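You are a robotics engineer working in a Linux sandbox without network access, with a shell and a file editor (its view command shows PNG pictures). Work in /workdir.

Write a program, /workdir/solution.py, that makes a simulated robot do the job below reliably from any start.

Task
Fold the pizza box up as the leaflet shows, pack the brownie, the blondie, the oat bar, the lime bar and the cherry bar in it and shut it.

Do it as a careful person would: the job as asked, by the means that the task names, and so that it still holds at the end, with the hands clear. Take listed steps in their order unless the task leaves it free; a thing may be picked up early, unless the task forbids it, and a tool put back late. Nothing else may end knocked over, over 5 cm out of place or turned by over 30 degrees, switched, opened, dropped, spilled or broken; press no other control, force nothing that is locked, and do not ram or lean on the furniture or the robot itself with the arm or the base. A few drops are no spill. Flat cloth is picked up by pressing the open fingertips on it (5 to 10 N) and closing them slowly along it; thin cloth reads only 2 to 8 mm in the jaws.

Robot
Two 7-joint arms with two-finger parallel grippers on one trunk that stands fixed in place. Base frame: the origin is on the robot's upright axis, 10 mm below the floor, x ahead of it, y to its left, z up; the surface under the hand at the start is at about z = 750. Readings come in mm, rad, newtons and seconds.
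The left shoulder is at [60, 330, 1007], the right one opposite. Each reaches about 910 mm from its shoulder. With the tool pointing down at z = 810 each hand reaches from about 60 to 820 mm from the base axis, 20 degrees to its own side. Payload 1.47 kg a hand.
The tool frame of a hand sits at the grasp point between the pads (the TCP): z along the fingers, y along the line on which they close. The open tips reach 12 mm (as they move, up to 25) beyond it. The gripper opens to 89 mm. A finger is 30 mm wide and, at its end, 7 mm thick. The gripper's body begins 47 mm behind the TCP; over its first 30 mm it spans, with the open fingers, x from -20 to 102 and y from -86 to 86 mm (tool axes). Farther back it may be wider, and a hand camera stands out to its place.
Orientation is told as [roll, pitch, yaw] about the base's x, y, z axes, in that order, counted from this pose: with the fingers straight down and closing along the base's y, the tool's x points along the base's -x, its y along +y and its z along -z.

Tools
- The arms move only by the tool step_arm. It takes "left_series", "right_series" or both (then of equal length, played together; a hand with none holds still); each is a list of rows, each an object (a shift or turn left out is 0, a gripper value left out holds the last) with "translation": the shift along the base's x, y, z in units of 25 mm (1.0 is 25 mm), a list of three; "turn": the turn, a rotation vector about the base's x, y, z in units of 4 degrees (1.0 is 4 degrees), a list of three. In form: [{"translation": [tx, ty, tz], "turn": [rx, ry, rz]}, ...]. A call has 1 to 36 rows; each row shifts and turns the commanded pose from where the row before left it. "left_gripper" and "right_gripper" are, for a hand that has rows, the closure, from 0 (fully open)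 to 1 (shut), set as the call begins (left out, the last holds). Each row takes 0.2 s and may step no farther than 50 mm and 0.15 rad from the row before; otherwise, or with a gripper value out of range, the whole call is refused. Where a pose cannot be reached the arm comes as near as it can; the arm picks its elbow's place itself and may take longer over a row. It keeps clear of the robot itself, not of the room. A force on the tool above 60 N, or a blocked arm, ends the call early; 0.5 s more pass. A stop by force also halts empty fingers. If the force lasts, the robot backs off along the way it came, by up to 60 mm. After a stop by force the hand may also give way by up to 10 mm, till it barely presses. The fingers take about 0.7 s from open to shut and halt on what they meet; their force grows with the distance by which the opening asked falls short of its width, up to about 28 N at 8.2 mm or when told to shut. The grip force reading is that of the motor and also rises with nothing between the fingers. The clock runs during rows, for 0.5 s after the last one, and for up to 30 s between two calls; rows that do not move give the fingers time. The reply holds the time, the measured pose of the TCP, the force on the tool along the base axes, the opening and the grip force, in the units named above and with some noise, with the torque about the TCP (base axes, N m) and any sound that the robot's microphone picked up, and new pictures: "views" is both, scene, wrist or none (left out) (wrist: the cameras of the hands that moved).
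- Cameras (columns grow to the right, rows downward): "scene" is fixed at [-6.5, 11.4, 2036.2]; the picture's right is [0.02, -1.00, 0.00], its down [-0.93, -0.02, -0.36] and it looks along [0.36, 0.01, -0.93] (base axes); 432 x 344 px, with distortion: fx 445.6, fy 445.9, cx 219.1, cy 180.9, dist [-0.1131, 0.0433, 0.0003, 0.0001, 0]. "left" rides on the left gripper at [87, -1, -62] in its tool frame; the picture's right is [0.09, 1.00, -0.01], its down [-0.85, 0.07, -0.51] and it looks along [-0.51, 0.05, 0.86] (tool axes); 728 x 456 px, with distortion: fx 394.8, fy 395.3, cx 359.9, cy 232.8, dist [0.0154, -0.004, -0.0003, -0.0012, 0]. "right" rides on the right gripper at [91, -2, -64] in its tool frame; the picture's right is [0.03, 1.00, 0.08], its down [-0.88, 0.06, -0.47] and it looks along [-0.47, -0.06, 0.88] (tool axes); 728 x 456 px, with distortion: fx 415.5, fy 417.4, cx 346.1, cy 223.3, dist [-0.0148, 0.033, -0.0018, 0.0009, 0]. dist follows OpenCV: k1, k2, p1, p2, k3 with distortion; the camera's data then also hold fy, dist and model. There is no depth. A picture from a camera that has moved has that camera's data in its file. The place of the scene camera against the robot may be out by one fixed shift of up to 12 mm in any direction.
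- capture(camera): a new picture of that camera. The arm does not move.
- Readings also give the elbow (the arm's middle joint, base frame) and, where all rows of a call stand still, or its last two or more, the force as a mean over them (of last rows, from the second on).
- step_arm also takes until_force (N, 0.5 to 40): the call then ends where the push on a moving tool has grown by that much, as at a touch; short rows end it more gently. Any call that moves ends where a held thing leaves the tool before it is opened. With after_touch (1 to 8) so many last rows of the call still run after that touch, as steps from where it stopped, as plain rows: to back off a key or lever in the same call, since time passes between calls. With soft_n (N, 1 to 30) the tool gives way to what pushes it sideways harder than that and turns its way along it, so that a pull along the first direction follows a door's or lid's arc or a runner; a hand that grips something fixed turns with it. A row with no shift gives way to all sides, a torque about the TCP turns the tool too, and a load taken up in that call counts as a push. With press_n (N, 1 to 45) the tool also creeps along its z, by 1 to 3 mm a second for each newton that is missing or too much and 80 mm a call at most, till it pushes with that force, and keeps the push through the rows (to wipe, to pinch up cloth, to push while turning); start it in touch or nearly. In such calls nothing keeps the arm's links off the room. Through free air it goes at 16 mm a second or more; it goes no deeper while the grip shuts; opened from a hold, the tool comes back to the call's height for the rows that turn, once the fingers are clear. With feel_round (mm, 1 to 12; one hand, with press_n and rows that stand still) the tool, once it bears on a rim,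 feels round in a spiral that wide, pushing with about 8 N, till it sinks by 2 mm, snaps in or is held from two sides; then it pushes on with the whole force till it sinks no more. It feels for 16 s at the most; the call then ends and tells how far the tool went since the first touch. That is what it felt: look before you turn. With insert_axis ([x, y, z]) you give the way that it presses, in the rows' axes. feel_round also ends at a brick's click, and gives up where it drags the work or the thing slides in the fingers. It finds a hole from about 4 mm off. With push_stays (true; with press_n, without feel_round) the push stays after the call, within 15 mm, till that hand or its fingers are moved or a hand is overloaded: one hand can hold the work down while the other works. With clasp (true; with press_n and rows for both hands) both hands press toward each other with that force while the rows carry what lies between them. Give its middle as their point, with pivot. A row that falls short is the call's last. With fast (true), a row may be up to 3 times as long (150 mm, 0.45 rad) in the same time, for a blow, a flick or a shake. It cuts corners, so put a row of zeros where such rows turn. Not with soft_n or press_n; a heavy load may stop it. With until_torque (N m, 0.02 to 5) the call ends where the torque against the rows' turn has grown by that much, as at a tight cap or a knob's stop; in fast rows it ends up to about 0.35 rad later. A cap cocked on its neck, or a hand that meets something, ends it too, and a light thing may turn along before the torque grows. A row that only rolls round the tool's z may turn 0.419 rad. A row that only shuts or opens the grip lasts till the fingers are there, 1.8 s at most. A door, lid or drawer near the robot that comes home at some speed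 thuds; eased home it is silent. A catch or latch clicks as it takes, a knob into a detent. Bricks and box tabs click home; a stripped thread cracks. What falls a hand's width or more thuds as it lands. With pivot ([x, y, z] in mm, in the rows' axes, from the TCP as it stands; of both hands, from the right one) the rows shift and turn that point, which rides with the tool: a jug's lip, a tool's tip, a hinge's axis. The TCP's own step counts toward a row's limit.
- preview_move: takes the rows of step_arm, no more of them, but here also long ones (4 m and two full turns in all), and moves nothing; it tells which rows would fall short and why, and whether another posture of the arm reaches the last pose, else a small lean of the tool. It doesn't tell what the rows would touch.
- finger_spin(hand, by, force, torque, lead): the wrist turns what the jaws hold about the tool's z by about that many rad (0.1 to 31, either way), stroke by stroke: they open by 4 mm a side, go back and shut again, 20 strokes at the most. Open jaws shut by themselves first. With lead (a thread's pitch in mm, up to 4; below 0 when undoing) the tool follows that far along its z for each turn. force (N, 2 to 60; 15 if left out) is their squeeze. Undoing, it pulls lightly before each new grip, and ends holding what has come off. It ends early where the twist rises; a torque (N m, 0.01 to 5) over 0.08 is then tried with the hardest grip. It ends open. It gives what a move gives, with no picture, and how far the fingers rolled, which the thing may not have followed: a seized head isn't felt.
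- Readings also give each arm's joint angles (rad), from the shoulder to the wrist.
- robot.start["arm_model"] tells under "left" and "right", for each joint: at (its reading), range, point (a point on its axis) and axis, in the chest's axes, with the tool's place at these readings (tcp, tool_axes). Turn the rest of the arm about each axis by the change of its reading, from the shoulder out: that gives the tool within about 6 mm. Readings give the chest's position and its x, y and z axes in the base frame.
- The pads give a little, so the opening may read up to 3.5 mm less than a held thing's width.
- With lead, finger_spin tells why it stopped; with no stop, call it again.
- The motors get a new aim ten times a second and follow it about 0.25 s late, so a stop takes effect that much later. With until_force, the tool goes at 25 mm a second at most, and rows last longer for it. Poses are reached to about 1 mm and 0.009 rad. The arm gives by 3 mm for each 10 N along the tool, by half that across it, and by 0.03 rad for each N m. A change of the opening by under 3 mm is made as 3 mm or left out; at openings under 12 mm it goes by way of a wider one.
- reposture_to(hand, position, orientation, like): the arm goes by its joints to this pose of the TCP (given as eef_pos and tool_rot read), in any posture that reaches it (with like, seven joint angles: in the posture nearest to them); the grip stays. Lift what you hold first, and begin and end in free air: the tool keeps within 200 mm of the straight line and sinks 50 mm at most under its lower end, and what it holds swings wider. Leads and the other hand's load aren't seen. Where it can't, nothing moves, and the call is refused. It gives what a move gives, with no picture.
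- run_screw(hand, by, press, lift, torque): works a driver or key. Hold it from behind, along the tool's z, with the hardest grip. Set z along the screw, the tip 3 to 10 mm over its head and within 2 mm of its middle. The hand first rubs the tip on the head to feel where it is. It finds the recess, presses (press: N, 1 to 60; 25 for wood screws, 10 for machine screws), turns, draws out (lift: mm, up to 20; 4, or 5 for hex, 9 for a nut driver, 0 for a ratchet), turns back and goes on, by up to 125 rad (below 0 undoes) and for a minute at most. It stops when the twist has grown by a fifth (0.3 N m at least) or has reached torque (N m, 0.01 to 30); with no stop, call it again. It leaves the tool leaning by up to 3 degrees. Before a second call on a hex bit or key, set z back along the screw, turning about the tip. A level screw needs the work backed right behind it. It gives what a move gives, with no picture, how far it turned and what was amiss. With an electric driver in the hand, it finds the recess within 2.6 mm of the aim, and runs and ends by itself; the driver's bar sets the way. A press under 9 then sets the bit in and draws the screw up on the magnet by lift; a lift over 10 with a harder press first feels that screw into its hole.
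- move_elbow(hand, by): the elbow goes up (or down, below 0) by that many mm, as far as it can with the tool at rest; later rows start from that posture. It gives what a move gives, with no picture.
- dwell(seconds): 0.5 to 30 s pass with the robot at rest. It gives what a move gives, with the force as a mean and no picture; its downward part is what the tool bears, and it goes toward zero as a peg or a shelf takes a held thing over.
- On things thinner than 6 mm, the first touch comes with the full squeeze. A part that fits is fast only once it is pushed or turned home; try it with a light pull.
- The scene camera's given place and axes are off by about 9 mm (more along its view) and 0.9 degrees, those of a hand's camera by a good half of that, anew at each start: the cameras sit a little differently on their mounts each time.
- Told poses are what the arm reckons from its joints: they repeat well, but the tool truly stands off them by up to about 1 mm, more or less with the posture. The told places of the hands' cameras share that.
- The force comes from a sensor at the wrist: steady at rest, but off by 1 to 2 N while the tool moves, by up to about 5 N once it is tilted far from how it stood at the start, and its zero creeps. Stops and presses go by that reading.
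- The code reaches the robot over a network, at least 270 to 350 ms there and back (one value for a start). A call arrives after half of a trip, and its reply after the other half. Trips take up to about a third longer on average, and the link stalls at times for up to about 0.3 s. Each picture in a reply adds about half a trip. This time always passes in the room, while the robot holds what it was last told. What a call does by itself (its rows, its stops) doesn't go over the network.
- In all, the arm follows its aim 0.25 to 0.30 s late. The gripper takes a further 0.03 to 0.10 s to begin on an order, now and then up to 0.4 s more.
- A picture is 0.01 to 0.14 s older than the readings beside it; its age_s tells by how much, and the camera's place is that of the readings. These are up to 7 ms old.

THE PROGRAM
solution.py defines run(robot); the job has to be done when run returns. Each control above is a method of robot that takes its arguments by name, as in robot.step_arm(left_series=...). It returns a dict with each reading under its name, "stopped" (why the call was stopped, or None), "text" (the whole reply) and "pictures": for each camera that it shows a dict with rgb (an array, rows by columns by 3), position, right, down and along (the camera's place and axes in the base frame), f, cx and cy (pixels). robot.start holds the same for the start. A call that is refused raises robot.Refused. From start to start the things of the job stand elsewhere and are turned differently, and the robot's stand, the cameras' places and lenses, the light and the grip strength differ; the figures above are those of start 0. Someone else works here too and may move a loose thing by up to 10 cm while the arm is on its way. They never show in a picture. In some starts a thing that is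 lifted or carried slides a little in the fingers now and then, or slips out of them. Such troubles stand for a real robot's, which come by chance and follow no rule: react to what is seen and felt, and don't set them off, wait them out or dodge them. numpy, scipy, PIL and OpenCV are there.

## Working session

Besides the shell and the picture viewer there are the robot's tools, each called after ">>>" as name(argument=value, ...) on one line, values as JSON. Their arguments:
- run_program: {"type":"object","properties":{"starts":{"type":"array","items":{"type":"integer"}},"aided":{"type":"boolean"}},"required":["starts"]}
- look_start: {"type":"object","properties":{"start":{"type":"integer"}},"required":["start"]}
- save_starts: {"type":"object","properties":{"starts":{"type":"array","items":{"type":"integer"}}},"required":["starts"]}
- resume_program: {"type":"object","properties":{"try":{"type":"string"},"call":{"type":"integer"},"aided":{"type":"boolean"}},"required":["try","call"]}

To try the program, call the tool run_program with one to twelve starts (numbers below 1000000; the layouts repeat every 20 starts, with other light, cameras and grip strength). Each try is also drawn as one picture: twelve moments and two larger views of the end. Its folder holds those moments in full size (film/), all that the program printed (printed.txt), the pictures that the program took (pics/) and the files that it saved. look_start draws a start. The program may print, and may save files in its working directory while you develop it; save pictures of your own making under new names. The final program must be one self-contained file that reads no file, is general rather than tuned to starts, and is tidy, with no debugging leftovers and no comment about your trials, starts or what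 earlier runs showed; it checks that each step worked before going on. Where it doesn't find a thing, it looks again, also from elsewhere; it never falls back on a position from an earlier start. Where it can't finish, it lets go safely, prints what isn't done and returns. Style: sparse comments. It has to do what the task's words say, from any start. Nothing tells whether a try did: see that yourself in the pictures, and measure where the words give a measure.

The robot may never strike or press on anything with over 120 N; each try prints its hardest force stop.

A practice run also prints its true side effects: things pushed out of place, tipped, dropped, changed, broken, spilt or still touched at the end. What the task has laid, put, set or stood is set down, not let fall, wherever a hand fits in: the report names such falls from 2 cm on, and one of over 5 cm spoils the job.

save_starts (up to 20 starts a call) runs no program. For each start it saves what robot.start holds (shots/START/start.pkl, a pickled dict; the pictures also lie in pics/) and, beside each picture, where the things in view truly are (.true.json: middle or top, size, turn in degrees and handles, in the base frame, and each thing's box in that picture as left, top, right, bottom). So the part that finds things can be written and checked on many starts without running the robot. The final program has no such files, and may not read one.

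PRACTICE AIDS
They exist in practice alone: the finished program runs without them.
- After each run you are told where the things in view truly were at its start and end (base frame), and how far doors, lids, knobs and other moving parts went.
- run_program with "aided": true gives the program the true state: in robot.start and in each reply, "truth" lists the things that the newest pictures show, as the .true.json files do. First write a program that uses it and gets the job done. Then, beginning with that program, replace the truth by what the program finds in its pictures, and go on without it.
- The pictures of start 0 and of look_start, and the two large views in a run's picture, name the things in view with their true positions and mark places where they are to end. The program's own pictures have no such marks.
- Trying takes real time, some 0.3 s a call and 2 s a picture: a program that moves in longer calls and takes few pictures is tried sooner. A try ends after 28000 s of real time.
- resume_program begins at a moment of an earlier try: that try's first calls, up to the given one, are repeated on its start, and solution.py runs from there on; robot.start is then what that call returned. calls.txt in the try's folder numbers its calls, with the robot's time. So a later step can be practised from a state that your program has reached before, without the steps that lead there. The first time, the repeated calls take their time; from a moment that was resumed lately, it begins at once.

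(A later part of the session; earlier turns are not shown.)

```bash
cd /workdir && python3 -c "
import json,pickle,numpy as np
np.set_printoptions(precision=1,suppress=True)
for i in [0,5,6,12,17,19]:
    T={}
    for c in ['scene','left','right']:
        for t in json.load(open(f'/workdir/shots/{i}/pics/000_{c}.true.json'))['things']: T[t['name']]=t
    b=T['pizza box']; c=np.array(b['centre']); a=np.radians(b['yaw'])
    R=np.array([[np.cos(a),-np.sin(a),0],[np.sin(a),np.cos(a),0],[0,0,1]])
    print(i,b)
    for n,t in sorted(T.items()):
        if 'pivot' in t:
            print('   ',n,'c',R.T@(t['centre']-c),'piv',R.T@(t['pivot']-c),'ax',R.T@t['axis'],[R.T@(h-c) for h in t.get('handles',[])],t['now'],t['shut_open'])
"
```

```text
0 {'name': 'pizza box', 'centre': [399.0, 26.0, 751.0], 'size': [173.0, 183.0, 3.0], 'yaw': 6.0, 'tilt': 0, 'foot_top_z': [750.0, 753.0], 'box': [612, -22, 738, 164]}
    pizza box back wall c [  0.1 115.6   0. ] piv [-0.4 91.5  0. ] ax [1. 0. 0.] [] -0.0 [90.0, 0.0]
    pizza box front wall c [   0.9 -115.7    0. ] piv [  0.4 -91.5   0. ] ax [-1. -0.  0.] [] -0.0 [90.0, 0.0]
    pizza box inner wall c [   0.2 -170.     0. ] piv [   0.8 -145.9    0. ] ax [-1. -0.  0.] [array([   0.7, -185.1,    0. ])] 0.0 [90.0, 0.0]
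    pizza box lid c [ -0.3 226.3   0. ] piv [ -0.4 139.8   0. ] ax [1. 0. 0.] [] 0.0 [90.0, 0.0]
    pizza box right back ear c [110.7 116.1   0. ] piv [110.9  88.9   0. ] ax [1. 0. 0.] [array([105.9, 136.7,   0. ])] 0.0 [90.0, 0.0]
    pizza box right front ear c [ 111.4 -117.3    0. ] piv [111.5 -87.1   0. ] ax [-1. -0.  0.] [array([ 107. , -139.9,    0. ])] -0.0 [90.0, 0.0]
    pizza box right lid wing c [100.6 229.7   0. ] piv [ 81.1 226.8   0. ] ax [ 0. -1.  0.] [array([113.9, 241.4,   0. ])] 0.0 [90.0, 0.0]
    pizza box wall top c [   1.1 -142.9    0. ] piv [   0.5 -138.8    0. ] ax [-1. -0.  0.] [] -0.0 [90.0, 0.0]
5 {'name': 'pizza box', 'centre': [408.0, -58.0, 739.0], 'size': [173.0, 183.0, 3.0], 'yaw': 2.0, 'tilt': 0, 'foot_top_z': [738.0, 741.0], 'box': [530, -15, 754, 45]}
    pizza box back wall c [  1.1 116.    0. ] piv [ 1.2 92.   0. ] ax [ 1. -0.  0.] [] -0.0 [90.0, 0.0]
    pizza box front wall c [  -1. -115.    0.] piv [ -0.2 -91.    0. ] ax [-1.  0.  0.] [] -0.0 [90.0, 0.0]
    pizza box inner wall c [  -0.9 -170.1    0. ] piv [  -1.1 -146.1    0. ] ax [-1.  0.  0.] [array([  -1.5, -185.1,    0. ])] 0.0 [90.0, 0.0]
    pizza box lid c [  1.9 227.1   0. ] piv [  0.9 140.1   0. ] ax [ 1. -0.  0.] [] 0.0 [90.0, 0.0]
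    pizza box lid flap c [  2.6 332.1   0. ] piv [  2.9 313.1   0. ] ax [ 1. -0.  0.] [array([  3. , 345.1,   0. ])] 0.0 [90.0, 0.0]
    pizza box right back ear c [111.1 115.2   0. ] piv [112.1  88.1   0. ] ax [ 1. -0.  0.] [array([107.8, 135.3,   0. ])] 0.0 [90.0, 0.0]
    pizza box right front ear c [ 110.  -117.9    0. ] piv [111.  -88.9   0. ] ax [-1.  0.  0.] [array([ 105.2, -140.8,    0. ])] -0.0 [90.0, 0.0]
    pizza box right lid wing c [103.  228.5   0. ] piv [ 83.9 226.2   0. ] ax [-0. -1.  0.] [array([116.4, 240.1,   0. ])] 0.0 [90.0, 0.0]
    pizza box wall top c [  -1.  -143.1    0. ] piv [  -0.9 -139.1    0. ] ax [-1.  0.  0.] [] -0.0 [90.0, 0.0]
6 {'name': 'pizza box', 'centre': [460.0, -27.0, 734.0], 'size': [173.0, 183.0, 3.0], 'yaw': 0.0, 'tilt': 0, 'foot_top_z': [733.0, 736.0], 'box': [536, -3, 747, 115]}
    pizza box back wall c [  1. 116.   0.] piv [ 1. 92.  0.] ax [ 1. -0.  0.] [] -0.0 [90.0, 0.0]
    pizza box inner wall c [  -1. -170.    0.] piv [  -1. -146.    0.] ax [-1.  0.  0.] [array([  -1., -186.,    0.])] 0.0 [90.0, 0.0]
    pizza box left back ear c [-109.  116.    0.] piv [-110.   89.    0.] ax [ 1. -0.  0.] [array([-99., 136.,   0.])] 0.0 [90.0, 0.0]
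    pizza box left lid wing c [-98. 230.   0.] piv [-80. 227.   0.] ax [0. 1. 0.] [array([-112.,  241.,    0.])] 0.0 [90.0, 0.0]
    pizza box lid c [  2. 226.   0.] piv [  1. 140.   0.] ax [ 1. -0.  0.] [] 0.0 [90.0, 0.0]
    pizza box lid flap c [  3. 332.   0.] piv [  3. 313.   0.] ax [ 1. -0.  0.] [array([  3., 345.,   0.])] 0.0 [90.0, 0.0]
    pizza box right back ear c [112. 114.   0.] piv [112.  87.   0.] ax [ 1. -0.  0.] [array([108., 135.,   0.])] 0.0 [90.0, 0.0]
    pizza box right lid wing c [103. 229.   0.] piv [ 84. 226.   0.] ax [-0. -1.  0.] [array([116., 239.,   0.])] 0.0 [90.0, 0.0]
    pizza box wall top c [  -1. -143.    0.] piv [  -1. -140.    0.] ax [-1.  0.  0.] [] -0.0 [90.0, 0.0]
12 {'name': 'pizza box', 'centre': [392.0, -59.0, 735.0], 'size': [173.0, 183.0, 3.0], 'yaw': 177.0, 'tilt': 0, 'foot_top_z': [734.0, 737.0], 'box': [359, -2, 578, 130]}
    pizza box back wall c [  1.  115.2   0. ] piv [ 1.2 91.2  0. ] ax [ 1. -0.  0.] [] -0.0 [90.0, 0.0]
    pizza box front wall c [   0.1 -116.2    0. ] piv [ -0.2 -92.1   0. ] ax [-1.  0.  0.] [] -0.0 [90.0, 0.0]
    pizza box inner wall c [  -0.1 -170.2    0. ] piv [  -0.3 -147.2    0. ] ax [-1.  0.  0.] [array([  -0.3, -186.3,    0. ])] 0.0 [90.0, 0.0]
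    pizza box left back ear c [-109.2  115.4    0. ] piv [-110.8   88.3    0. ] ax [ 1. -0.  0.] [array([-100.3,  135.9,    0. ])] 0.0 [90.0, 0.0]
    pizza box left front ear c [-110.  -117.9    0. ] piv [-110.6  -87.9    0. ] ax [-1.  0.  0.] [array([-100.8, -140.5,    0. ])] -0.0 [90.0, 0.0]
    pizza box left side c [-110.2    0.2    0. ] piv [-86.1  -0.5   0. ] ax [0. 1. 0.] [] 0.0 [90.0, 0.0]
    pizza box lid c [  1.2 226.4   0. ] piv [  0.7 139.2   0. ] ax [ 1. -0.  0.] [] 0.0 [90.0, 0.0]
    pizza box right front ear c [ 110.3 -118.4    0. ] piv [111.8 -89.3   0. ] ax [-1.  0.  0.] [array([ 106.5, -140.6,    0. ])] -0.0 [90.0, 0.0]
    pizza box wall top c [   0.5 -143.2    0. ] piv [   0.3 -140.2    0. ] ax [-1.  0.  0.] [] -0.0 [90.0, 0.0]
17 {'name': 'pizza box', 'centre': [600.0, -281.0, 736.0], 'size': [173.0, 183.0, 3.0], 'yaw': 10.0, 'tilt': 0, 'foot_top_z': [734.0, 737.0], 'box': [239, 163, 405, 289]}
    pizza box back wall c [  0.1 115.7   0. ] piv [-0.1 91.4  0. ] ax [1. 0. 0.] [] -0.0 [90.0, 0.0]
    pizza box left back ear c [-110.7  115.     0. ] piv [-111.5   87.7    0. ] ax [1. 0. 0.] [array([-101. ,  135.6,    0. ])] 0.0 [90.0, 0.0]
    pizza box left front ear c [-110.1 -117.7    0. ] piv [-111.   -88.1    0. ] ax [-1. -0.  0.] [array([-100.9, -140.6,    0. ])] -0.0 [90.0, 0.0]
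    pizza box left lid wing c [-100.8  229.     0. ] piv [-81.9 226.7   0. ] ax [-0.  1.  0.] [array([-114. ,  240.4,    0. ])] 0.0 [90.0, 0.0]
    pizza box left side c [-110.6    0.2    0. ] piv [-86.3  -0.    0. ] ax [-0.  1.  0.] [] 0.0 [90.0, 0.0]
    pizza box lid c [ -0.7 226.6   0. ] piv [  0.2 139.1   0. ] ax [1. 0. 0.] [] 0.0 [90.0, 0.0]
    pizza box lid flap c [ -0.3 332.1   0. ] piv [ -0.7 312.9   0. ] ax [1. 0. 0.] [array([ -0.2, 344.3,   0. ])] 0.0 [90.0, 0.0]
    pizza box right lid wing c [100.5 230.    0. ] piv [ 81.5 226.3   0. ] ax [ 0. -1.  0.] [array([113.6, 240.9,   0. ])] 0.0 [90.0, 0.0]
19 {'name': 'pizza box', 'centre': [533.0, -1.0, 732.0], 'size': [173.0, 183.0, 3.0], 'yaw': -1.0, 'tilt': 0, 'foot_top_z': [731.0, 734.0], 'box': [525, 0, 750, 188]}
    pizza box back wall c [  1. 116.   0.] piv [ 0.4 92.   0. ] ax [ 1. -0.  0.] [] -0.0 [90.0, 0.0]
    pizza box front wall c [  -1. -115.    0.] piv [ -0.4 -91.    0. ] ax [-1.  0.  0.] [] -0.0 [90.0, 0.0]
    pizza box inner wall c [  -1. -170.    0.] piv [  -0.5 -146.     0. ] ax [-1.  0.  0.] [array([  -0.8, -185. ,    0. ])] 0.0 [90.0, 0.0]
    pizza box left back ear c [-110.   116.1    0. ] piv [-110.6   89.1    0. ] ax [ 1. -0.  0.] [array([-100.4,  136.3,    0. ])] 0.0 [90.0, 0.0]
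    pizza box left front ear c [-111. -116.    0.] piv [-111.5  -87.     0. ] ax [-1.  0.  0.] [array([-101.6, -138.8,    0. ])] -0.0 [90.0, 0.0]
    pizza box left lid wing c [-99.  230.3   0. ] piv [-81.  227.6   0. ] ax [0. 1. 0.] [array([-112.2,  241.1,    0. ])] 0.0 [90.0, 0.0]
    pizza box lid c [  1.  227.1   0. ] piv [  0.6 140.    0. ] ax [ 1. -0.  0.] [] 0.0 [90.0, 0.0]
    pizza box right front ear c [ 110.1 -118.1    0. ] piv [110.6 -88.1   0. ] ax [-1.  0.  0.] [array([ 105.5, -140.2,    0. ])] -0.0 [90.0, 0.0]
    pizza box wall top c [  -0.5 -143.     0. ] piv [  -0.6 -139.     0. ] ax [-1.  0.  0.] [] -0.0 [90.0, 0.0]
```

```bash
cd /workdir && mkdir -p dev && cat > dev/base.py <<'EOF'
import numpy as np
import cv2
from scipy.spatial.transform import Rotation as Rot

R0 = np.diag([-1.0, 1.0, -1.0])
np.set_printoptions(precision=1, suppress=True, linewidth=160)

def rot(axis, deg):
    a = {'x': (1, 0, 0), 'y': (0, 1, 0), 'z': (0, 0, 1)}[axis] if isinstance(axis, str) else axis
    a = np.array(a, float)
    return Rot.from_rotvec(a / np.linalg.norm(a) * np.radians(deg)).as_matrix()

class Bot:
    def __init__(self, robot):
        self.robot = robot
        self.r = robot.start
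        self.cmd = {}
        self.sync()
    def pose(self, h):
        return np.array(self.r[h + '_eef_pos'], float), Rot.from_euler('xyz', self.r[h + '_tool_rot']).as_matrix() @ R0
    def sync(self):
        for h in ('left', 'right'):
            self.cmd[h] = self.pose(h)
    def go(self, left=None, right=None, step=40, turn=0.13, grip=None, **kw):
        tg = {h: t for h, t in (('left', left), ('right', right)) if t is not None}
        n = 1
        d = {}
        for h, (p, R) in tg.items():
            p0, Ra = self.cmd[h]
            d[h] = np.array(p) - p0, Rot.from_matrix(R @ Ra.T).as_rotvec()
            n = max(n, int(np.ceil(np.linalg.norm(d[h][0]) / step)), int(np.ceil(np.linalg.norm(d[h][1]) / turn)))
        a = {}
        for h in tg:
            a[h + '_series'] = [dict(translation=list(d[h][0] / n / 25), turn=list(np.degrees(d[h][1]) / n / 4))] * n
            if grip is not None: a[h + '_gripper'] = grip
        self.r = self.robot.step_arm(**a, **kw)
        self.sync()
        return self.r
EOF
cat dev/base.py > solution.py; cat >> solution.py <<'EOF'

def run(robot):
    b = Bot(robot)
    print(dir(robot))
    r = b.go(left=([680, 170, 1010], rot('y', -35) @ R0), views='wrist')
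    print(r['text']); print({k: v for k, v in r.items() if k not in ('pictures', 'text', 'truth')})
    r = b.go(left=([680, -20, 1010], rot('y', -35) @ R0), views='wrist')
    for y in (-70, 40, 150, 250):
        for z in (1010, 920):
            r = b.go(left=([765 if z > 1000 else 735, y, z], rot('y', -35) @ R0), views='wrist')
            print(r['left_eef_pos'], r['stopped'])
    r = b.go(left=([480, 250, 950], rot('y', 20) @ R0), views='wrist')
    r = b.go(left=([480, 0, 950], rot('y', 20) @ R0), views='wrist')
    r = b.go(left=([400, 250, 950], R0), right=([480, -100, 900], rot('y', 20) @ R0), views='wrist')
    r = b.go(left=([450, 100, 950], rot('x', -90) @ R0), right=([450, -100, 950], rot('x', 90) @ R0), views='wrist')
    r = b.go(left=([450, 100, 950], rot('x', -90) @ R0), right=([450, -100, 950], rot('x', 90) @ R0), grip=1, views='both')
    print(r['text'])
EOF
```

```text
(no output)
```

>>> run_program(starts=[0], aided=true)

```text
start 0: the program ran to its end; ended at 35 s after 15 calls; force stops 0; side effects: pressed on wallx+ with the arm or base; picture: runs/002_start0/film.png
truly, at the start (base frame, mm): pizza box middle [399.0, 26.0, 751.0], turned 6.0 degrees; brownie middle [606.0, -131.0, 773.0], turned 163.0 degrees; pizza box inside top [399.0, 28.0, 753.0], turned 6.0 degrees; blondie middle [589.0, -47.0, 774.0], turned 0.0 degrees; oat bar middle [603.0, 47.0, 773.0], turned 12.0 degrees; lime bar middle [606.0, -191.0, 773.0], turned 77.0 degrees; cherry bar middle [594.0, -268.0, 773.0], turned -38.0 degrees; pizza box inner wall middle [417.0, -143.0, 751.0], turned to 0.0 degrees (shut 90.0, open 0.0); pizza box wall top middle [415.0, -116.0, 751.0], turned to -0.0 degrees (shut 90.0, open 0.0); pizza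 box back wall middle [387.0, 141.0, 751.0], turned to -0.0 degrees (shut 90.0, open 0.0); marble slab middle [603.0, -119.0, 756.0], turned -91.0 degrees; pizza box right back ear middle [497.0, 153.0, 751.0], turned to 0.0 degrees (shut 90.0, open 0.0); pizza box right front ear middle [522.0, -79.0, 751.0], turned to -0.0 degrees (shut 90.0, open 0.0); pizza box front wall middle [412.0, -89.0, 751.0], turned to -0.0 degrees (shut 90.0, open 0.0); pizza box lid middle [375.0, 251.0, 751.0], turned to 0.0 degrees (shut 90.0, open 0.0); pizza box right lid wing middle [475.0, 265.0, 751.0], turned to 0.0 degrees (shut 90.0, open 0.0)
truly, at the end (base frame, mm): pizza box middle [399.0, 26.0, 751.0], turned 6.0 degrees; brownie middle [606.0, -131.0, 773.0], turned 163.0 degrees; pizza box inside top [399.0, 28.0, 753.0], turned 6.0 degrees; blondie middle [589.0, -47.0, 774.0], turned 0.0 degrees; oat bar middle [603.0, 47.0, 773.0], turned 12.0 degrees; lime bar middle [606.0, -191.0, 773.0], turned 77.0 degrees; cherry bar middle [594.0, -268.0, 773.0], turned -38.0 degrees; pizza box wall top middle [415.0, -116.0, 751.0], turned to -0.0 degrees (shut 90.0, open 0.0); pizza box front wall middle [412.0, -89.0, 751.0], turned to -0.0 degrees (shut 90.0, open 0.0); pizza box inner wall middle [417.0, -143.0, 751.0], turned to 0.0 degrees (shut 90.0, open 0.0); pizza box right front ear middle [522.0, -79.0, 751.0], turned to -0.0 degrees (shut 90.0, open 0.0); pizza box back wall middle [387.0, 141.0, 751.0], turned to -0.0 degrees (shut 90.0, open 0.0); pizza box right back ear middle [497.0, 153.0, 751.0], turned to 0.0 degrees (shut 90.0, open 0.0); marble slab middle [603.0, -119.0, 756.0], turned -91.0 degrees; pizza box right side middle [509.0, 38.0, 751.0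], turned to 0.0 degrees (shut 90.0, open 0.0); pizza box left front ear middle [302.0, -102.0, 751.0], turned to -0.0 degrees (shut 90.0, open 0.0)
truly, parts that move: pizza box inner wall turns from 90 (shut) to 0 (open) degrees: 0 at the start, 0 to 0 on the way, 0 at the end; pizza box wall top turns from 90 (shut) to 0 (open) degrees: -0 at the start, -0 to -0 on the way, -0 at the end; pizza box back wall turns from 90 (shut) to 0 (open) degrees: -0 at the start, -0 to -0 on the way, -0 at the end; pizza box right back ear turns from 90 (shut) to 0 (open) degrees: 0 at the start, 0 to 0 on the way, 0 at the end; pizza box right front ear turns from 90 (shut) to 0 (open) degrees: -0 at the start, -0 to -0 on the way, -0 at the end; pizza box front wall turns from 90 (shut) to 0 (open) degrees: -0 at the start, -0 to -0 on the way, -0 at the end; pizza box lid turns from 90 (shut) to 0 (open) degrees: 0 at the start, 0 to 0 on the way, 0 at the end; pizza box right lid wing turns from 90 (shut) to 0 (open) degrees: 0 at the start, 0 to 0 on the way, 0 at the end
 0.0, -0.2]
right_torque: [0.0, -0.02, 0.0]
right_opening: 89.0
right_grasp_force: 0.1
right_joint angles: [1.698, -0.52, -1.25, 2.075, -0.513, 1.285, -2.491]
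right_elbow: [125.7, -454.1, 1269.9]
left joints allow a turn about the tool's z of: [0.349, -6.283]
chest position: [0.1, 0.1, 1007.1]
chest axes: [[1.0, 0.0, 0.0], [0.0, 1.0, 0.0], [0.0, 0.0, 1.0]]
{'stopped': None, 'time_s': 2.1, 'left_eef_pos': [680.0, 169.5, 1010.0], 'left_tool_rot': [0.003, -0.611, -0.003], 'left_wrist_force': [0.1, -0.5, -0.4], 'left_torque': [0.1, 0.0, 0.05], 'left_opening': 89.0, 'left_grasp_force': 0.1, 'left_joint angles': [0.677, 0.211, -0.421, 1.922, -0.187, 0.445, -2.709], 'left_elbow': [158.0, 279.2, 1283.1], 'right_eef_pos': [486.3, -226.8, 991.3], 'right_tool_rot': [0.0, -0.002, 0.0], 'right_wrist_force': [0.0, 0.0, -0.2], 'right_torque': [0.0, -0.02, 0.0], 'right_opening': 89.0, 'right_grasp_force': 0.1, 'right_joint angles': [1.698, -0.52, -1.25, 2.075, -0.513, 1.285, -2.491], 'right_elbow': [125.7, -454.1, 1269.9], "left joints allow a turn about the tool's z of": [0.349, -6.283], 'chest position': [0.1, 0.1, 1007.1], 'chest axes': [[1.0, 0.0, 0.0], [0.0, 1.0, 0.0], [0.0, 0.0, 1.0]]}
[764.8, -69.9, 1010.8] None
[735.2, -69.6, 919.4] None
[764.8, 39.6, 1009.0] None
[735.3, 40.1, 921.7] None
[764.8, 150.7, 1010.0] None
[734.5, 149.7, 919.2] None
[765.2, 248.4, 1009.4] None
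[735.6, 251.8, 920.6] None
time_s: 34.1
left_eef_pos: [439.0, 142.9, 957.6]
left_tool_rot: [-1.103, -0.002, 0.003]
left_wrist_force: [0.9, -0.5, 1.4]
left_torque: [0.19, 0.01, -0.15]
left_opening: 0.0
left_grasp_force: 21.8
left_joint angles: [1.536, -1.101, -1.454, 2.559, 0.016, 0.611, -3.053]
left_elbow: [103.0, 590.1, 1145.0]
right_eef_pos: [459.7, -102.6, 935.2]
right_tool_rot: [1.084, 0.091, 0.063]
right_wrist_force: [-0.7, 1.7, -0.5]
right_torque: [-0.04, -0.06, -0.06]
right_opening: 0.0
right_grasp_force: 23.4
right_joint angles: [1.813, -1.25, -1.58, 2.4, -0.283, 0.642, -2.775]
right_elbow: [177.9, -587.2, 1099.0]
left joints allow a turn about the tool's z of: [0.698, -6.283]
right joints allow a turn about the tool's z of: [6.283, -0.698]
the left forearm leant on something, up to 152 N
chest position: [-0.2, -2.5, 1007.1]
chest axes: [[1.0, 0.0, 0.0002], [0.0, 1.0, 0.0028], [-0.0002, -0.0028, 1.0]]
hardest press of base, trunk or arm so far: 147 N
stops so far: 2
stopped in row 2 (left hand): the arm was blocked (forearm on something outside); the commanded pose is now the measured one
```

```bash
cd /workdir && ls runs runs/002_start0 runs/002_start0/pics runs/002_start0/film; cat runs/002_start0/calls.txt
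```

```text
runs:
002_start0

runs/002_start0:
calls.txt
film
film.png
pics
printed.txt
solution.py

runs/002_start0/film:
00_0s.png
01_7s.png
02_7s.png
03_13s.png
04_18s.png
05_18s.png
06_25s.png
07_25s.png
08_32s.png
09_34s.png
10_34s.png
11_35s.png

runs/002_start0/pics:
000_left.json
000_left.png
000_right.json
000_right.png
000_scene.json
000_scene.png
001_left.json
001_left.png
002_left.json
002_left.png
003_left.json
003_left.png
005_left.json
005_left.png
006_left.json
006_left.png
007_left.json
007_left.png
009_left.json
009_left.png
010_left.json
010_left.png
011_left.json
011_left.png
013_left.json
013_left.png
014_left.json
014_left.png
015_left.json
015_left.png
017_left.json
017_left.png
017_right.json
017_right.png
018_left.json
018_left.png
018_right.json
018_right.png
020_left.json
020_left.png
020_right.json
020_right.png
020_scene.json
020_scene.png
1 2.1 s step_arm
2 4.4 s step_arm
3 6.8 s step_arm
4 9.2 s step_arm
5 11.0 s step_arm
6 12.6 s step_arm
7 14.5 s step_arm
8 16.2 s step_arm
9 18.0 s step_arm
10 20.1 s step_arm
11 22.7 s step_arm
12 25.2 s step_arm
13 28.4 s step_arm
14 31.6 s step_arm
15 34.1 s step_arm
```

View /workdir/runs/002_start0/film.png

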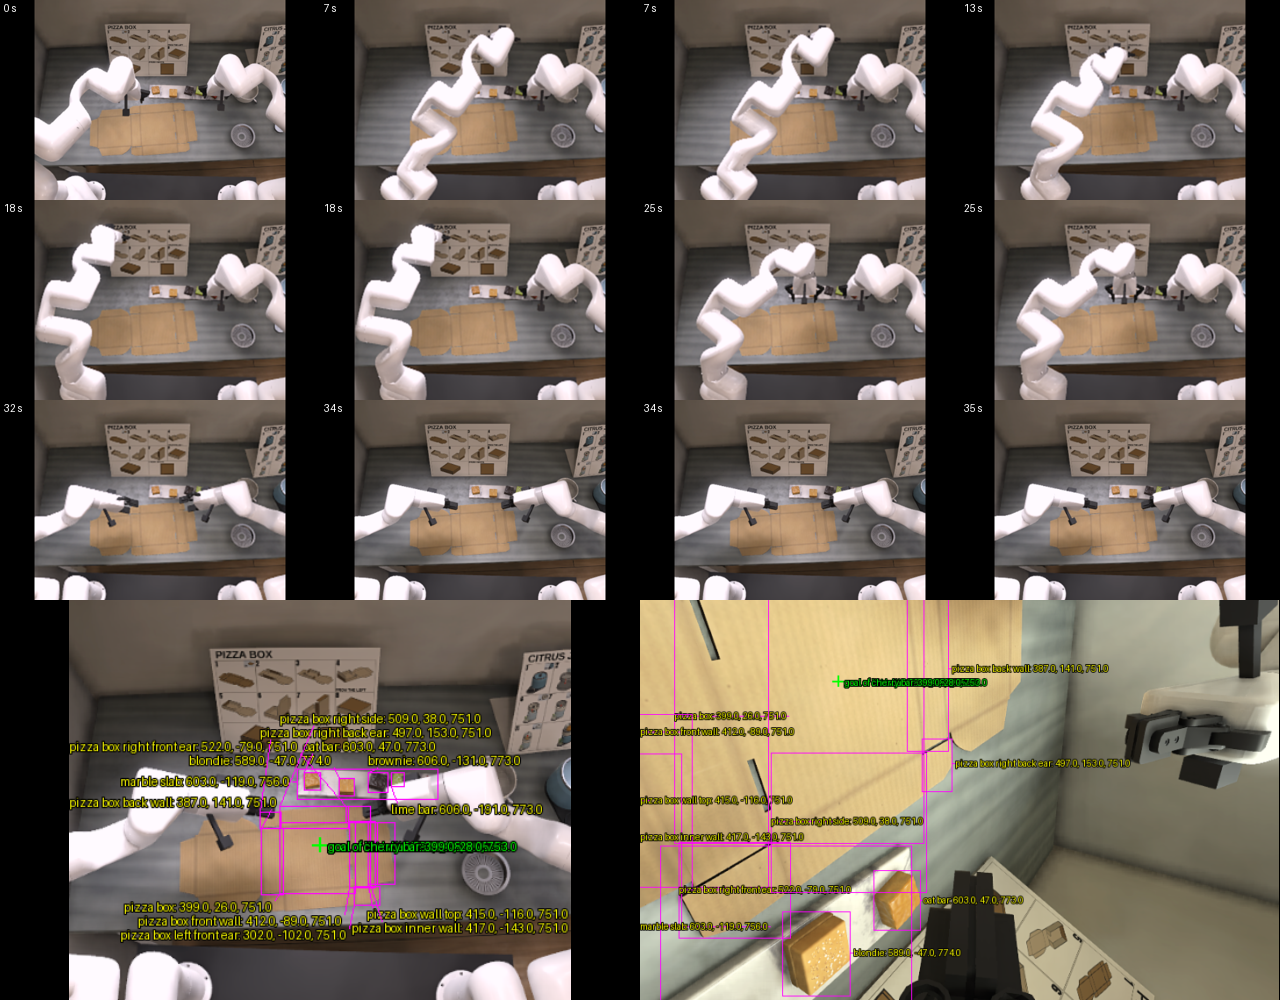

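```bash
cd /workdir && cat > dev/mont.py <<'EOF'
import sys,cv2,numpy as np
# usage: mont.py out cols scale flip files...
out,cols,scale,flip=sys.argv[1],int(sys.argv[2]),float(sys.argv[3]),int(sys.argv[4])
ims=[]
for f in sys.argv[5:]:
    im=cv2.imread(f)
    if flip and 'scene' not in f: im=im[::-1,::-1].copy()
    if ims: s=H/im.shape[0]
    else: s=scale
    im=cv2.resize(im,None,fx=s,fy=s,interpolation=cv2.INTER_AREA if s<1 else cv2.INTER_CUBIC)
    if not ims: H=im.shape[0]
    cv2.putText(im,f.split('/')[-1][:-4],(3,14),0,0.5,(0,255,255),1)
    ims.append(im)
W=max(i.shape[1] for i in ims);H=max(i.shape[0] for i in ims)
ims=[cv2.copyMakeBorder(i,0,H-i.shape[0],0,W-i.shape[1],0) for i in ims]
while len(ims)%cols: ims.append(np.zeros_like(ims[0]))
cv2.imwrite(out,np.vstack([np.hstack(ims[i:i+cols]) for i in range(0,len(ims),cols)]))
EOF
P=runs/002_start0/pics; python3 dev/mont.py v/a.png 2 1.2 1 $P/00{1,2,3,6,9}_left.png $P/011_left.png
```

```text
(no output)
```

View /workdir/v/a.png

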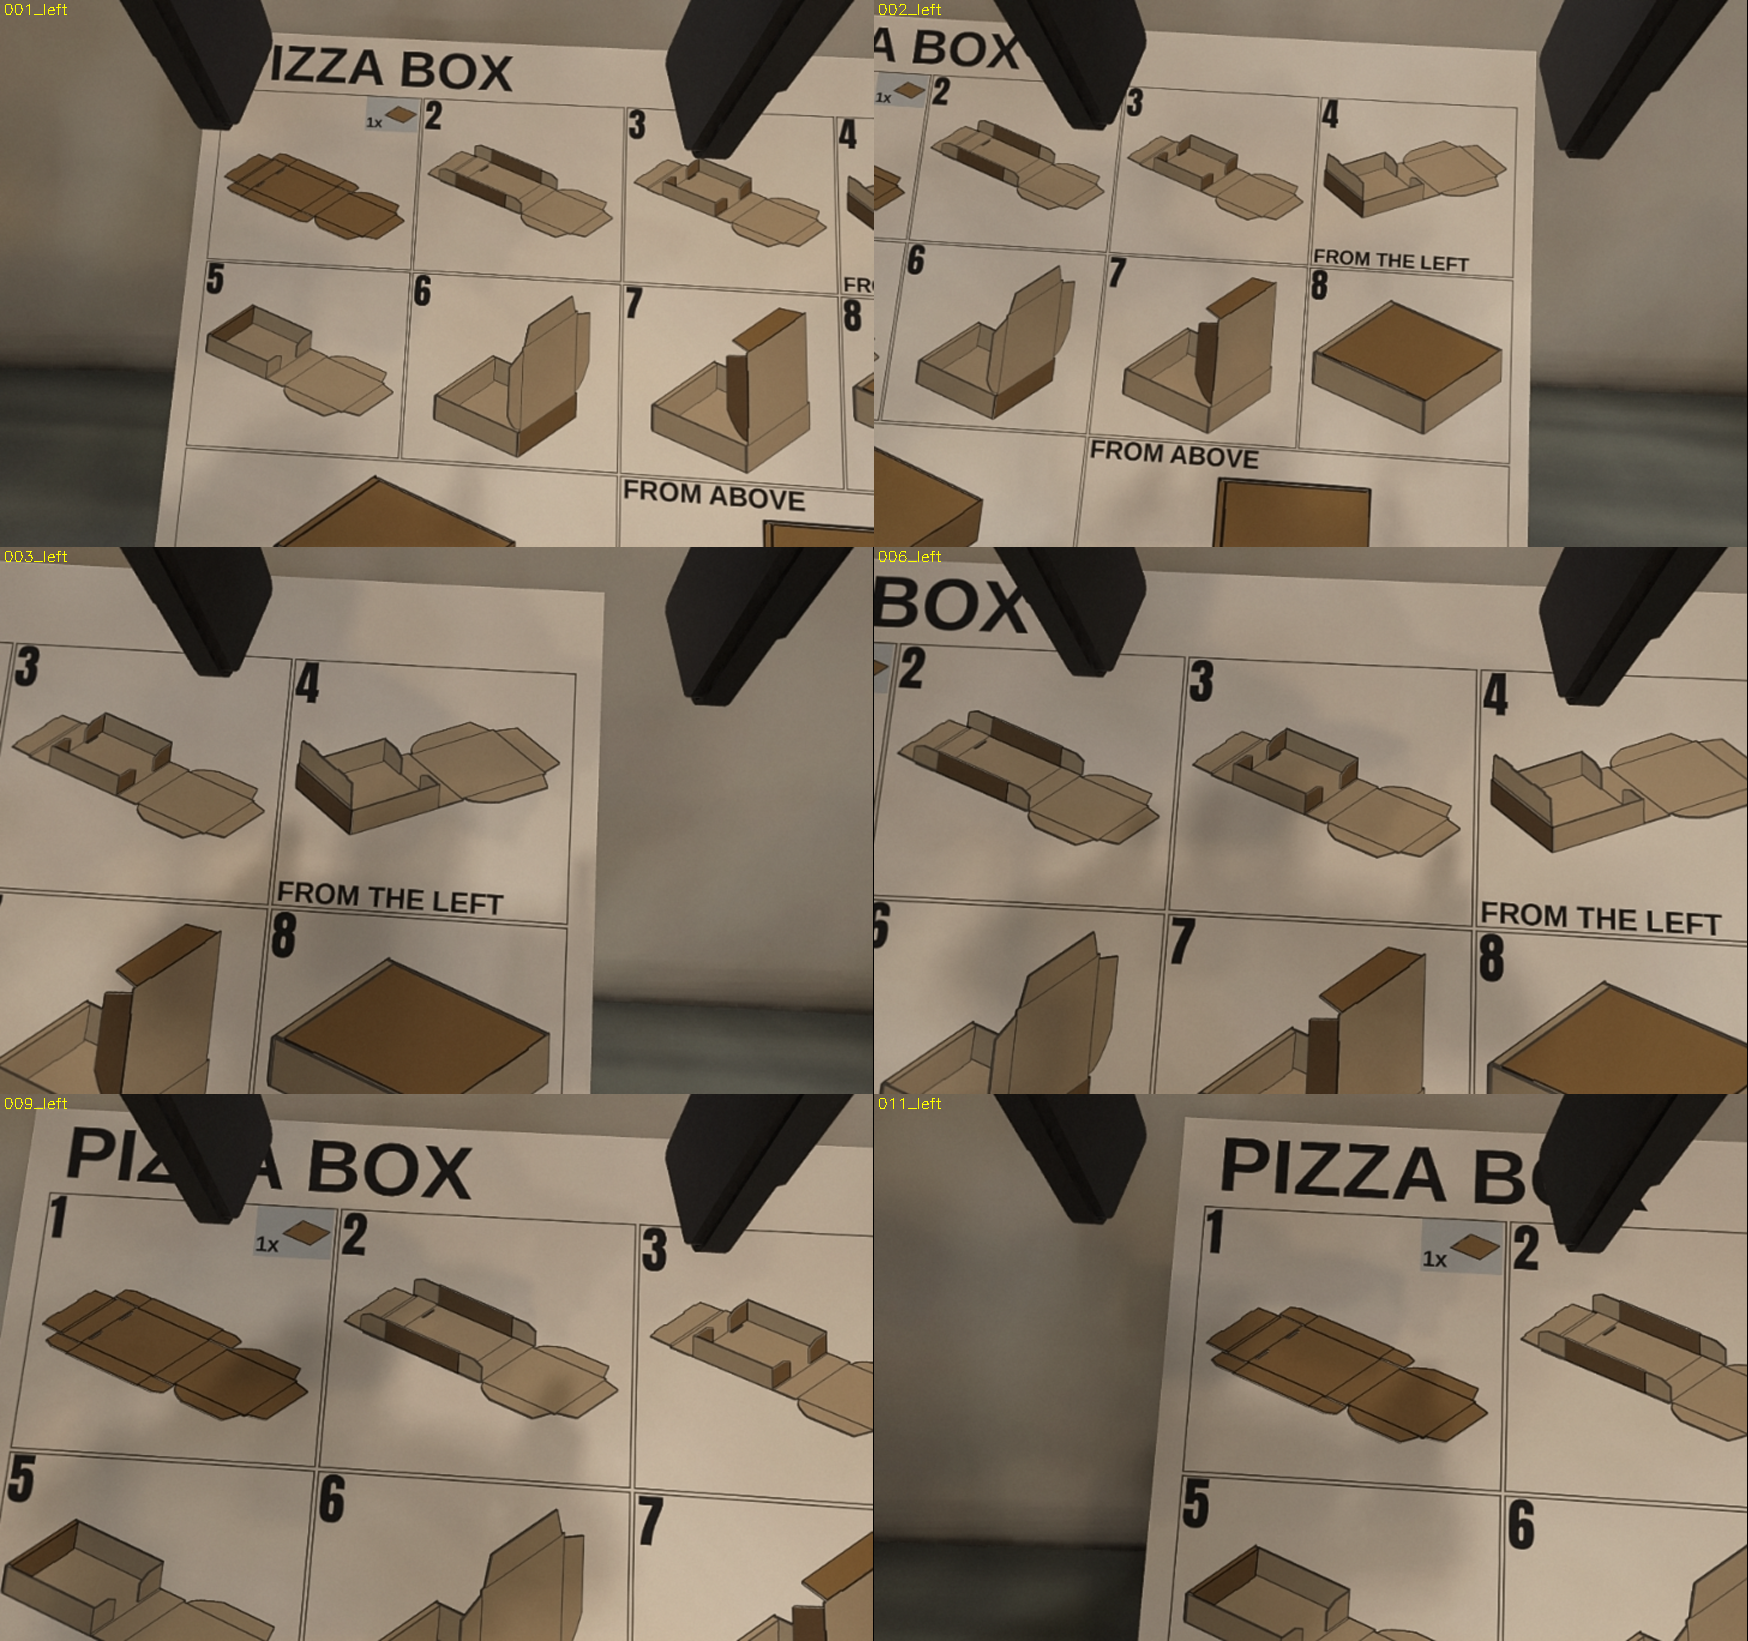

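```bash
cd /workdir && P=runs/002_start0/pics; python3 dev/mont.py v/a.png 2 1.2 1 $P/01{4,5}_left.png $P/017_{left,right}.png $P/018_{left,right}.png
```

```text
(no output)
```

View /workdir/v/a.png

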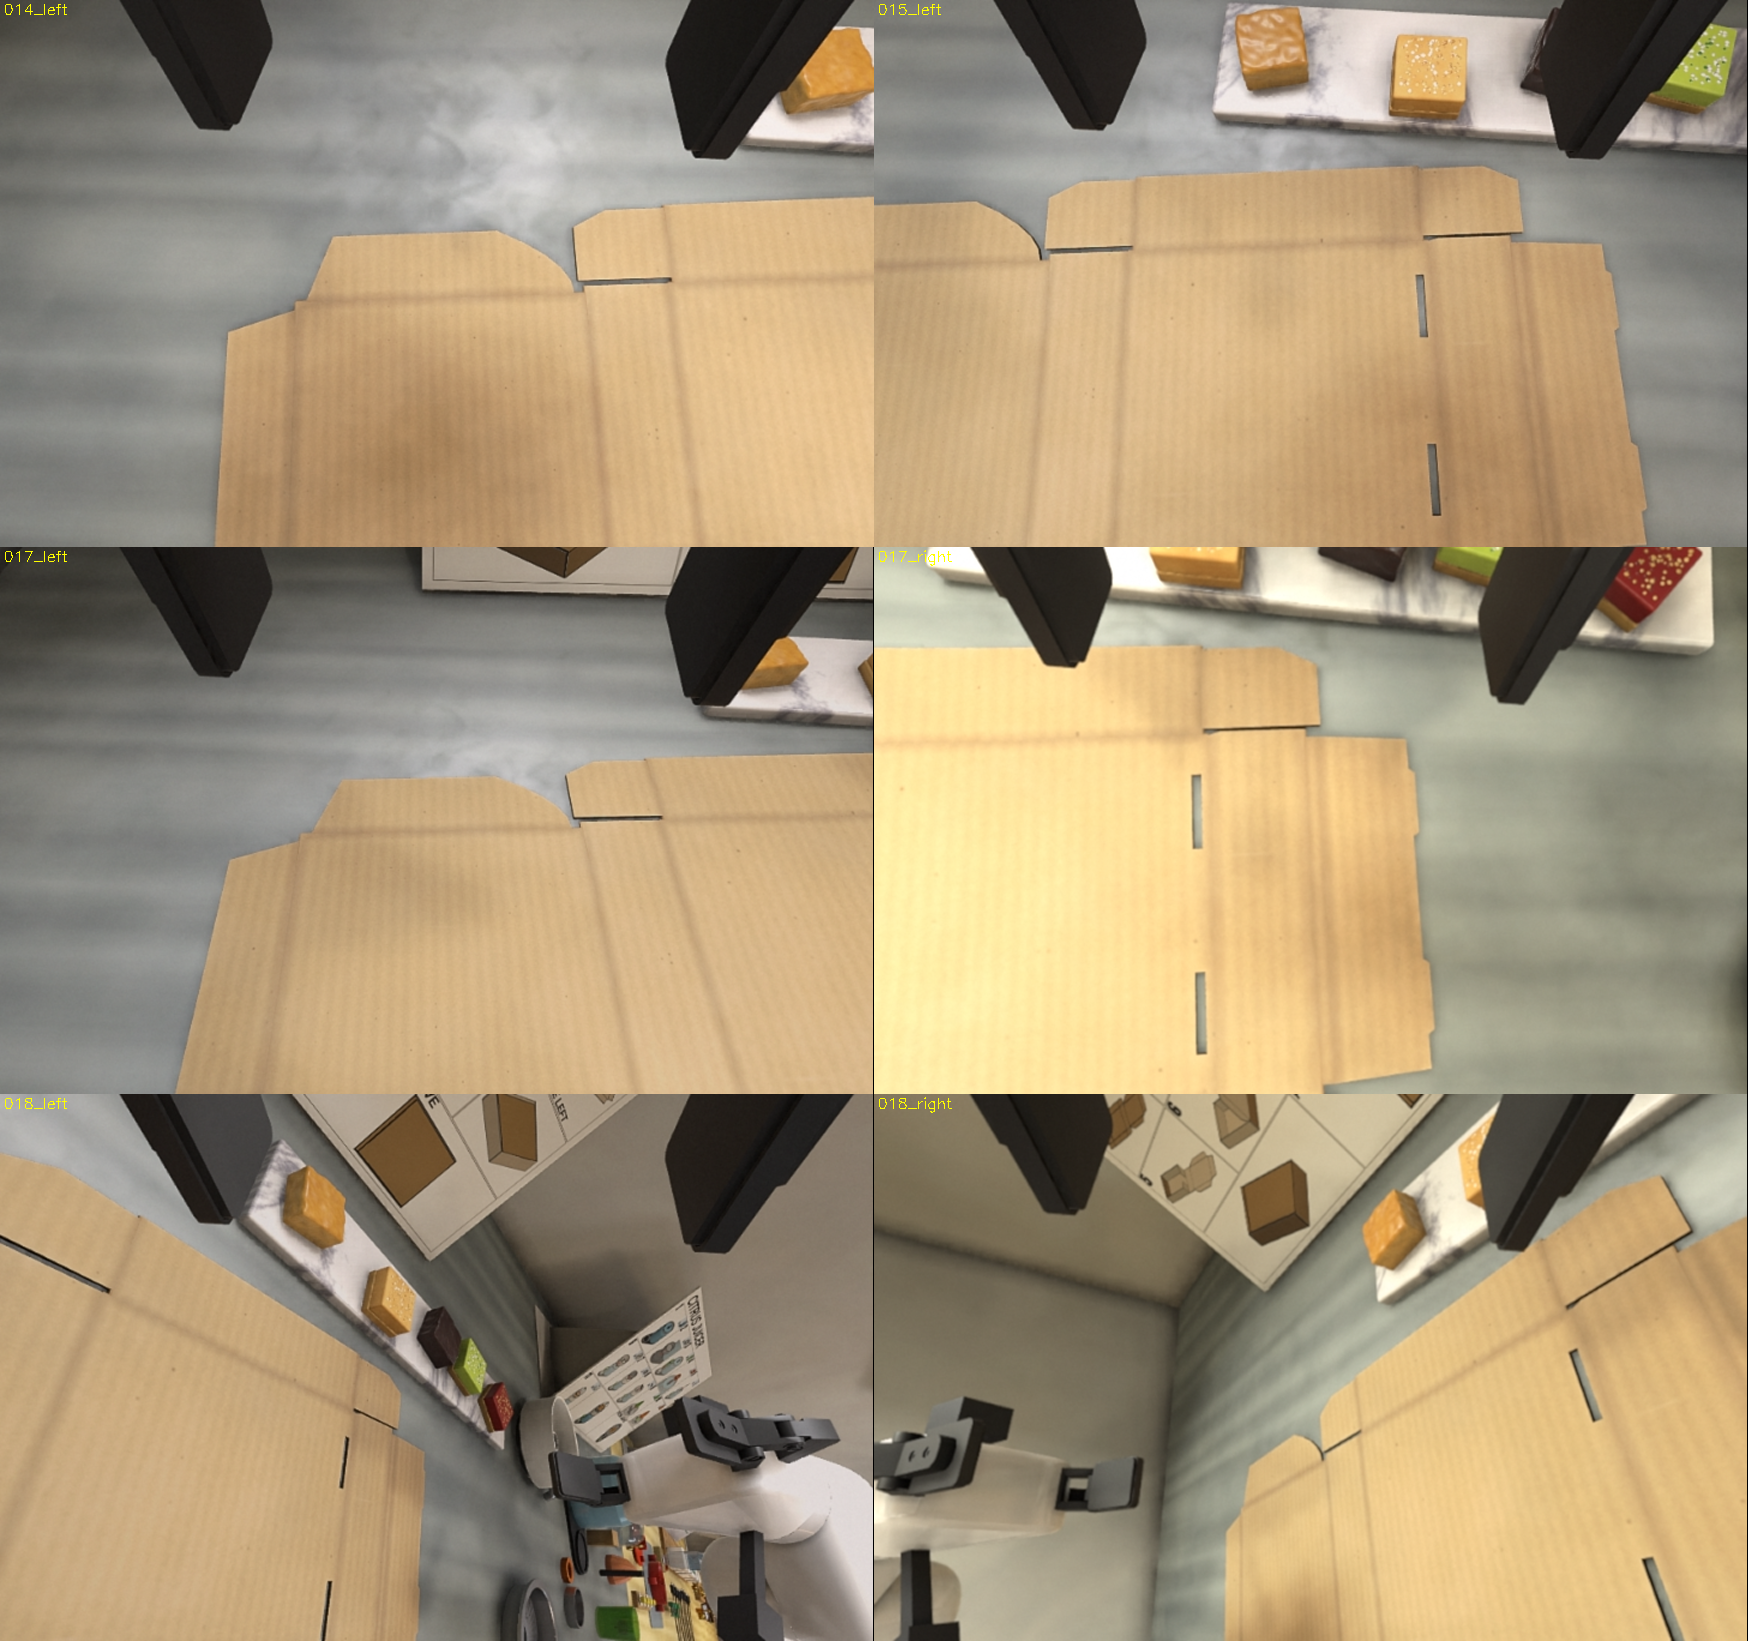

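```bash
cd /workdir && pip list 2>/dev/null | head -30; cat > dev/base.py <<'EOF'
import numpy as np
import cv2
from scipy.spatial.transform import Rotation as Rot

R0 = np.diag([-1.0, 1.0, -1.0])
np.set_printoptions(precision=1, suppress=True, linewidth=160)
V = lambda *a: np.array(a, float)

def rot(axis, deg):
    a = {'x': (1, 0, 0), 'y': (0, 1, 0), 'z': (0, 0, 1)}[axis] if isinstance(axis, str) else axis
    a = np.array(a, float)
    return Rot.from_rotvec(a / np.linalg.norm(a) * np.radians(deg)).as_matrix()

class Bot:
    def __init__(self, robot):
        self.robot = robot
        self.r = robot.start
        self.cmd = {}
        self.T = {}
        self.sync()
        self.note()
    def note(self):
        t = self.r.get('truth')
        if t:
            if isinstance(t, dict): t = t.get('things', t)
            for x in t: self.T[x['name']] = dict(x, t=self.r['time_s'])
    def angles(self):
        return {n[10:]: x['now'] for n, x in self.T.items() if 'now' in x and abs(x['now']) > 0.6 and x['t'] == self.r['time_s']}
    def pose(self, h):
        return np.array(self.r[h + '_eef_pos'], float), Rot.from_euler('xyz', self.r[h + '_tool_rot']).as_matrix() @ R0
    def force(self, h):
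        return np.array(self.r[h + '_wrist_force'], float)
    def sync(self, hs=('left', 'right')):
        for h in hs:
            self.cmd[h] = self.pose(h)
    def extra(self):
        return [l for l in self.r['text'].split('\n') if not l.startswith(('left_', 'right_', 'chest', 'time_s', 'left joints', 'right joints', 'stops so far'))]
    def rows(self, paths, grip=None, **kw):
        a = {}
        for h, path in paths.items():
            p0, Ra = self.cmd[h]
            rows = []
            for p, R in path:
                rows.append(dict(translation=list((np.array(p) - p0) / 25), turn=list(np.degrees(Rot.from_matrix(R @ Ra.T).as_rotvec()) / 4)))
                p0, Ra = np.array(p, float), R
            a[h + '_series'] = rows
            if grip is not None: a[h + '_gripper'] = grip
        self.r = self.robot.step_arm(**a, **kw)
        for h, path in paths.items(): self.cmd[h] = (np.array(path[-1][0], float), path[-1][1])
        if self.r['stopped'] or 'press_n' in kw or 'soft_n' in kw: self.sync(paths)
        self.note()
        return self.r
    def go(self, left=None, right=None, step=40, turn=0.13, **kw):
        tg = {h: t for h, t in (('left', left), ('right', right)) if t is not None}
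        n = 1
        d = {}
        for h, (p, R) in tg.items():
            p0, Ra = self.cmd[h]
            d[h] = np.array(p) - p0, Rot.from_matrix(R @ Ra.T).as_rotvec()
            n = max(n, int(np.ceil(np.linalg.norm(d[h][0]) / step)), int(np.ceil(np.linalg.norm(d[h][1]) / turn)))
        n = min(n, 36)
        return self.rows({h: [(self.cmd[h][0] + d[h][0] * i / n, Rot.from_rotvec(d[h][1] * i / n).as_matrix() @ self.cmd[h][1]) for i in range(1, n + 1)] for h in tg}, **kw)
    def cap(self, c):
        self.r = self.robot.capture(camera=c); self.note(); return self.r
    def show(self, tag, h):
        print(tag, h, 'pos', self.pose(h)[0], 'cmd', self.cmd[h][0], 'F', self.force(h), 'open', self.r[h + '_opening'], self.r[h + '_grasp_force'], self.extra(), self.angles())
EOF
cat dev/base.py > solution.py; cat >> solution.py <<'EOF'

def run(robot):
    b = Bot(robot)
    print(type(robot.start['truth']))
    zt = 733
    for g, tl in ((0, 12), (0.5, 22), (1, 24)):
        b.go(right=(V(480, -290, zt + tl + 8), R0), grip=g); b.show('above', 'right')
        b.go(right=(V(480, -290, zt + tl - 8), R0), step=1, until_force=2); b.show('touch %s' % g, 'right')
        b.go(right=b.cmd['right']); b.show('still', 'right')
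        b.go(right=(V(480, -290, zt + tl + 25), R0))
    for ax, angs in (('x', (10, 20, 35, 50)), ('y', (10, 20, 40, 55, -10, -20))):
        for a in angs:
            R = rot(ax, a) @ R0
            w = 7 if ax == 'x' else 15
            z = zt + 24 * np.cos(np.radians(a)) + w * abs(np.sin(np.radians(a)))
            b.go(right=(V(480, -290, z + 8), R))
            b.go(right=(V(480, -290, z - 8), R), step=1, until_force=2); b.show('touch %s %s' % (ax, a), 'right'); print(b.r['right_tool_rot'], b.r['right_torque'])
            b.go(right=(V(480, -290, z + 15), R))
EOF
```

```text
(no output)
```

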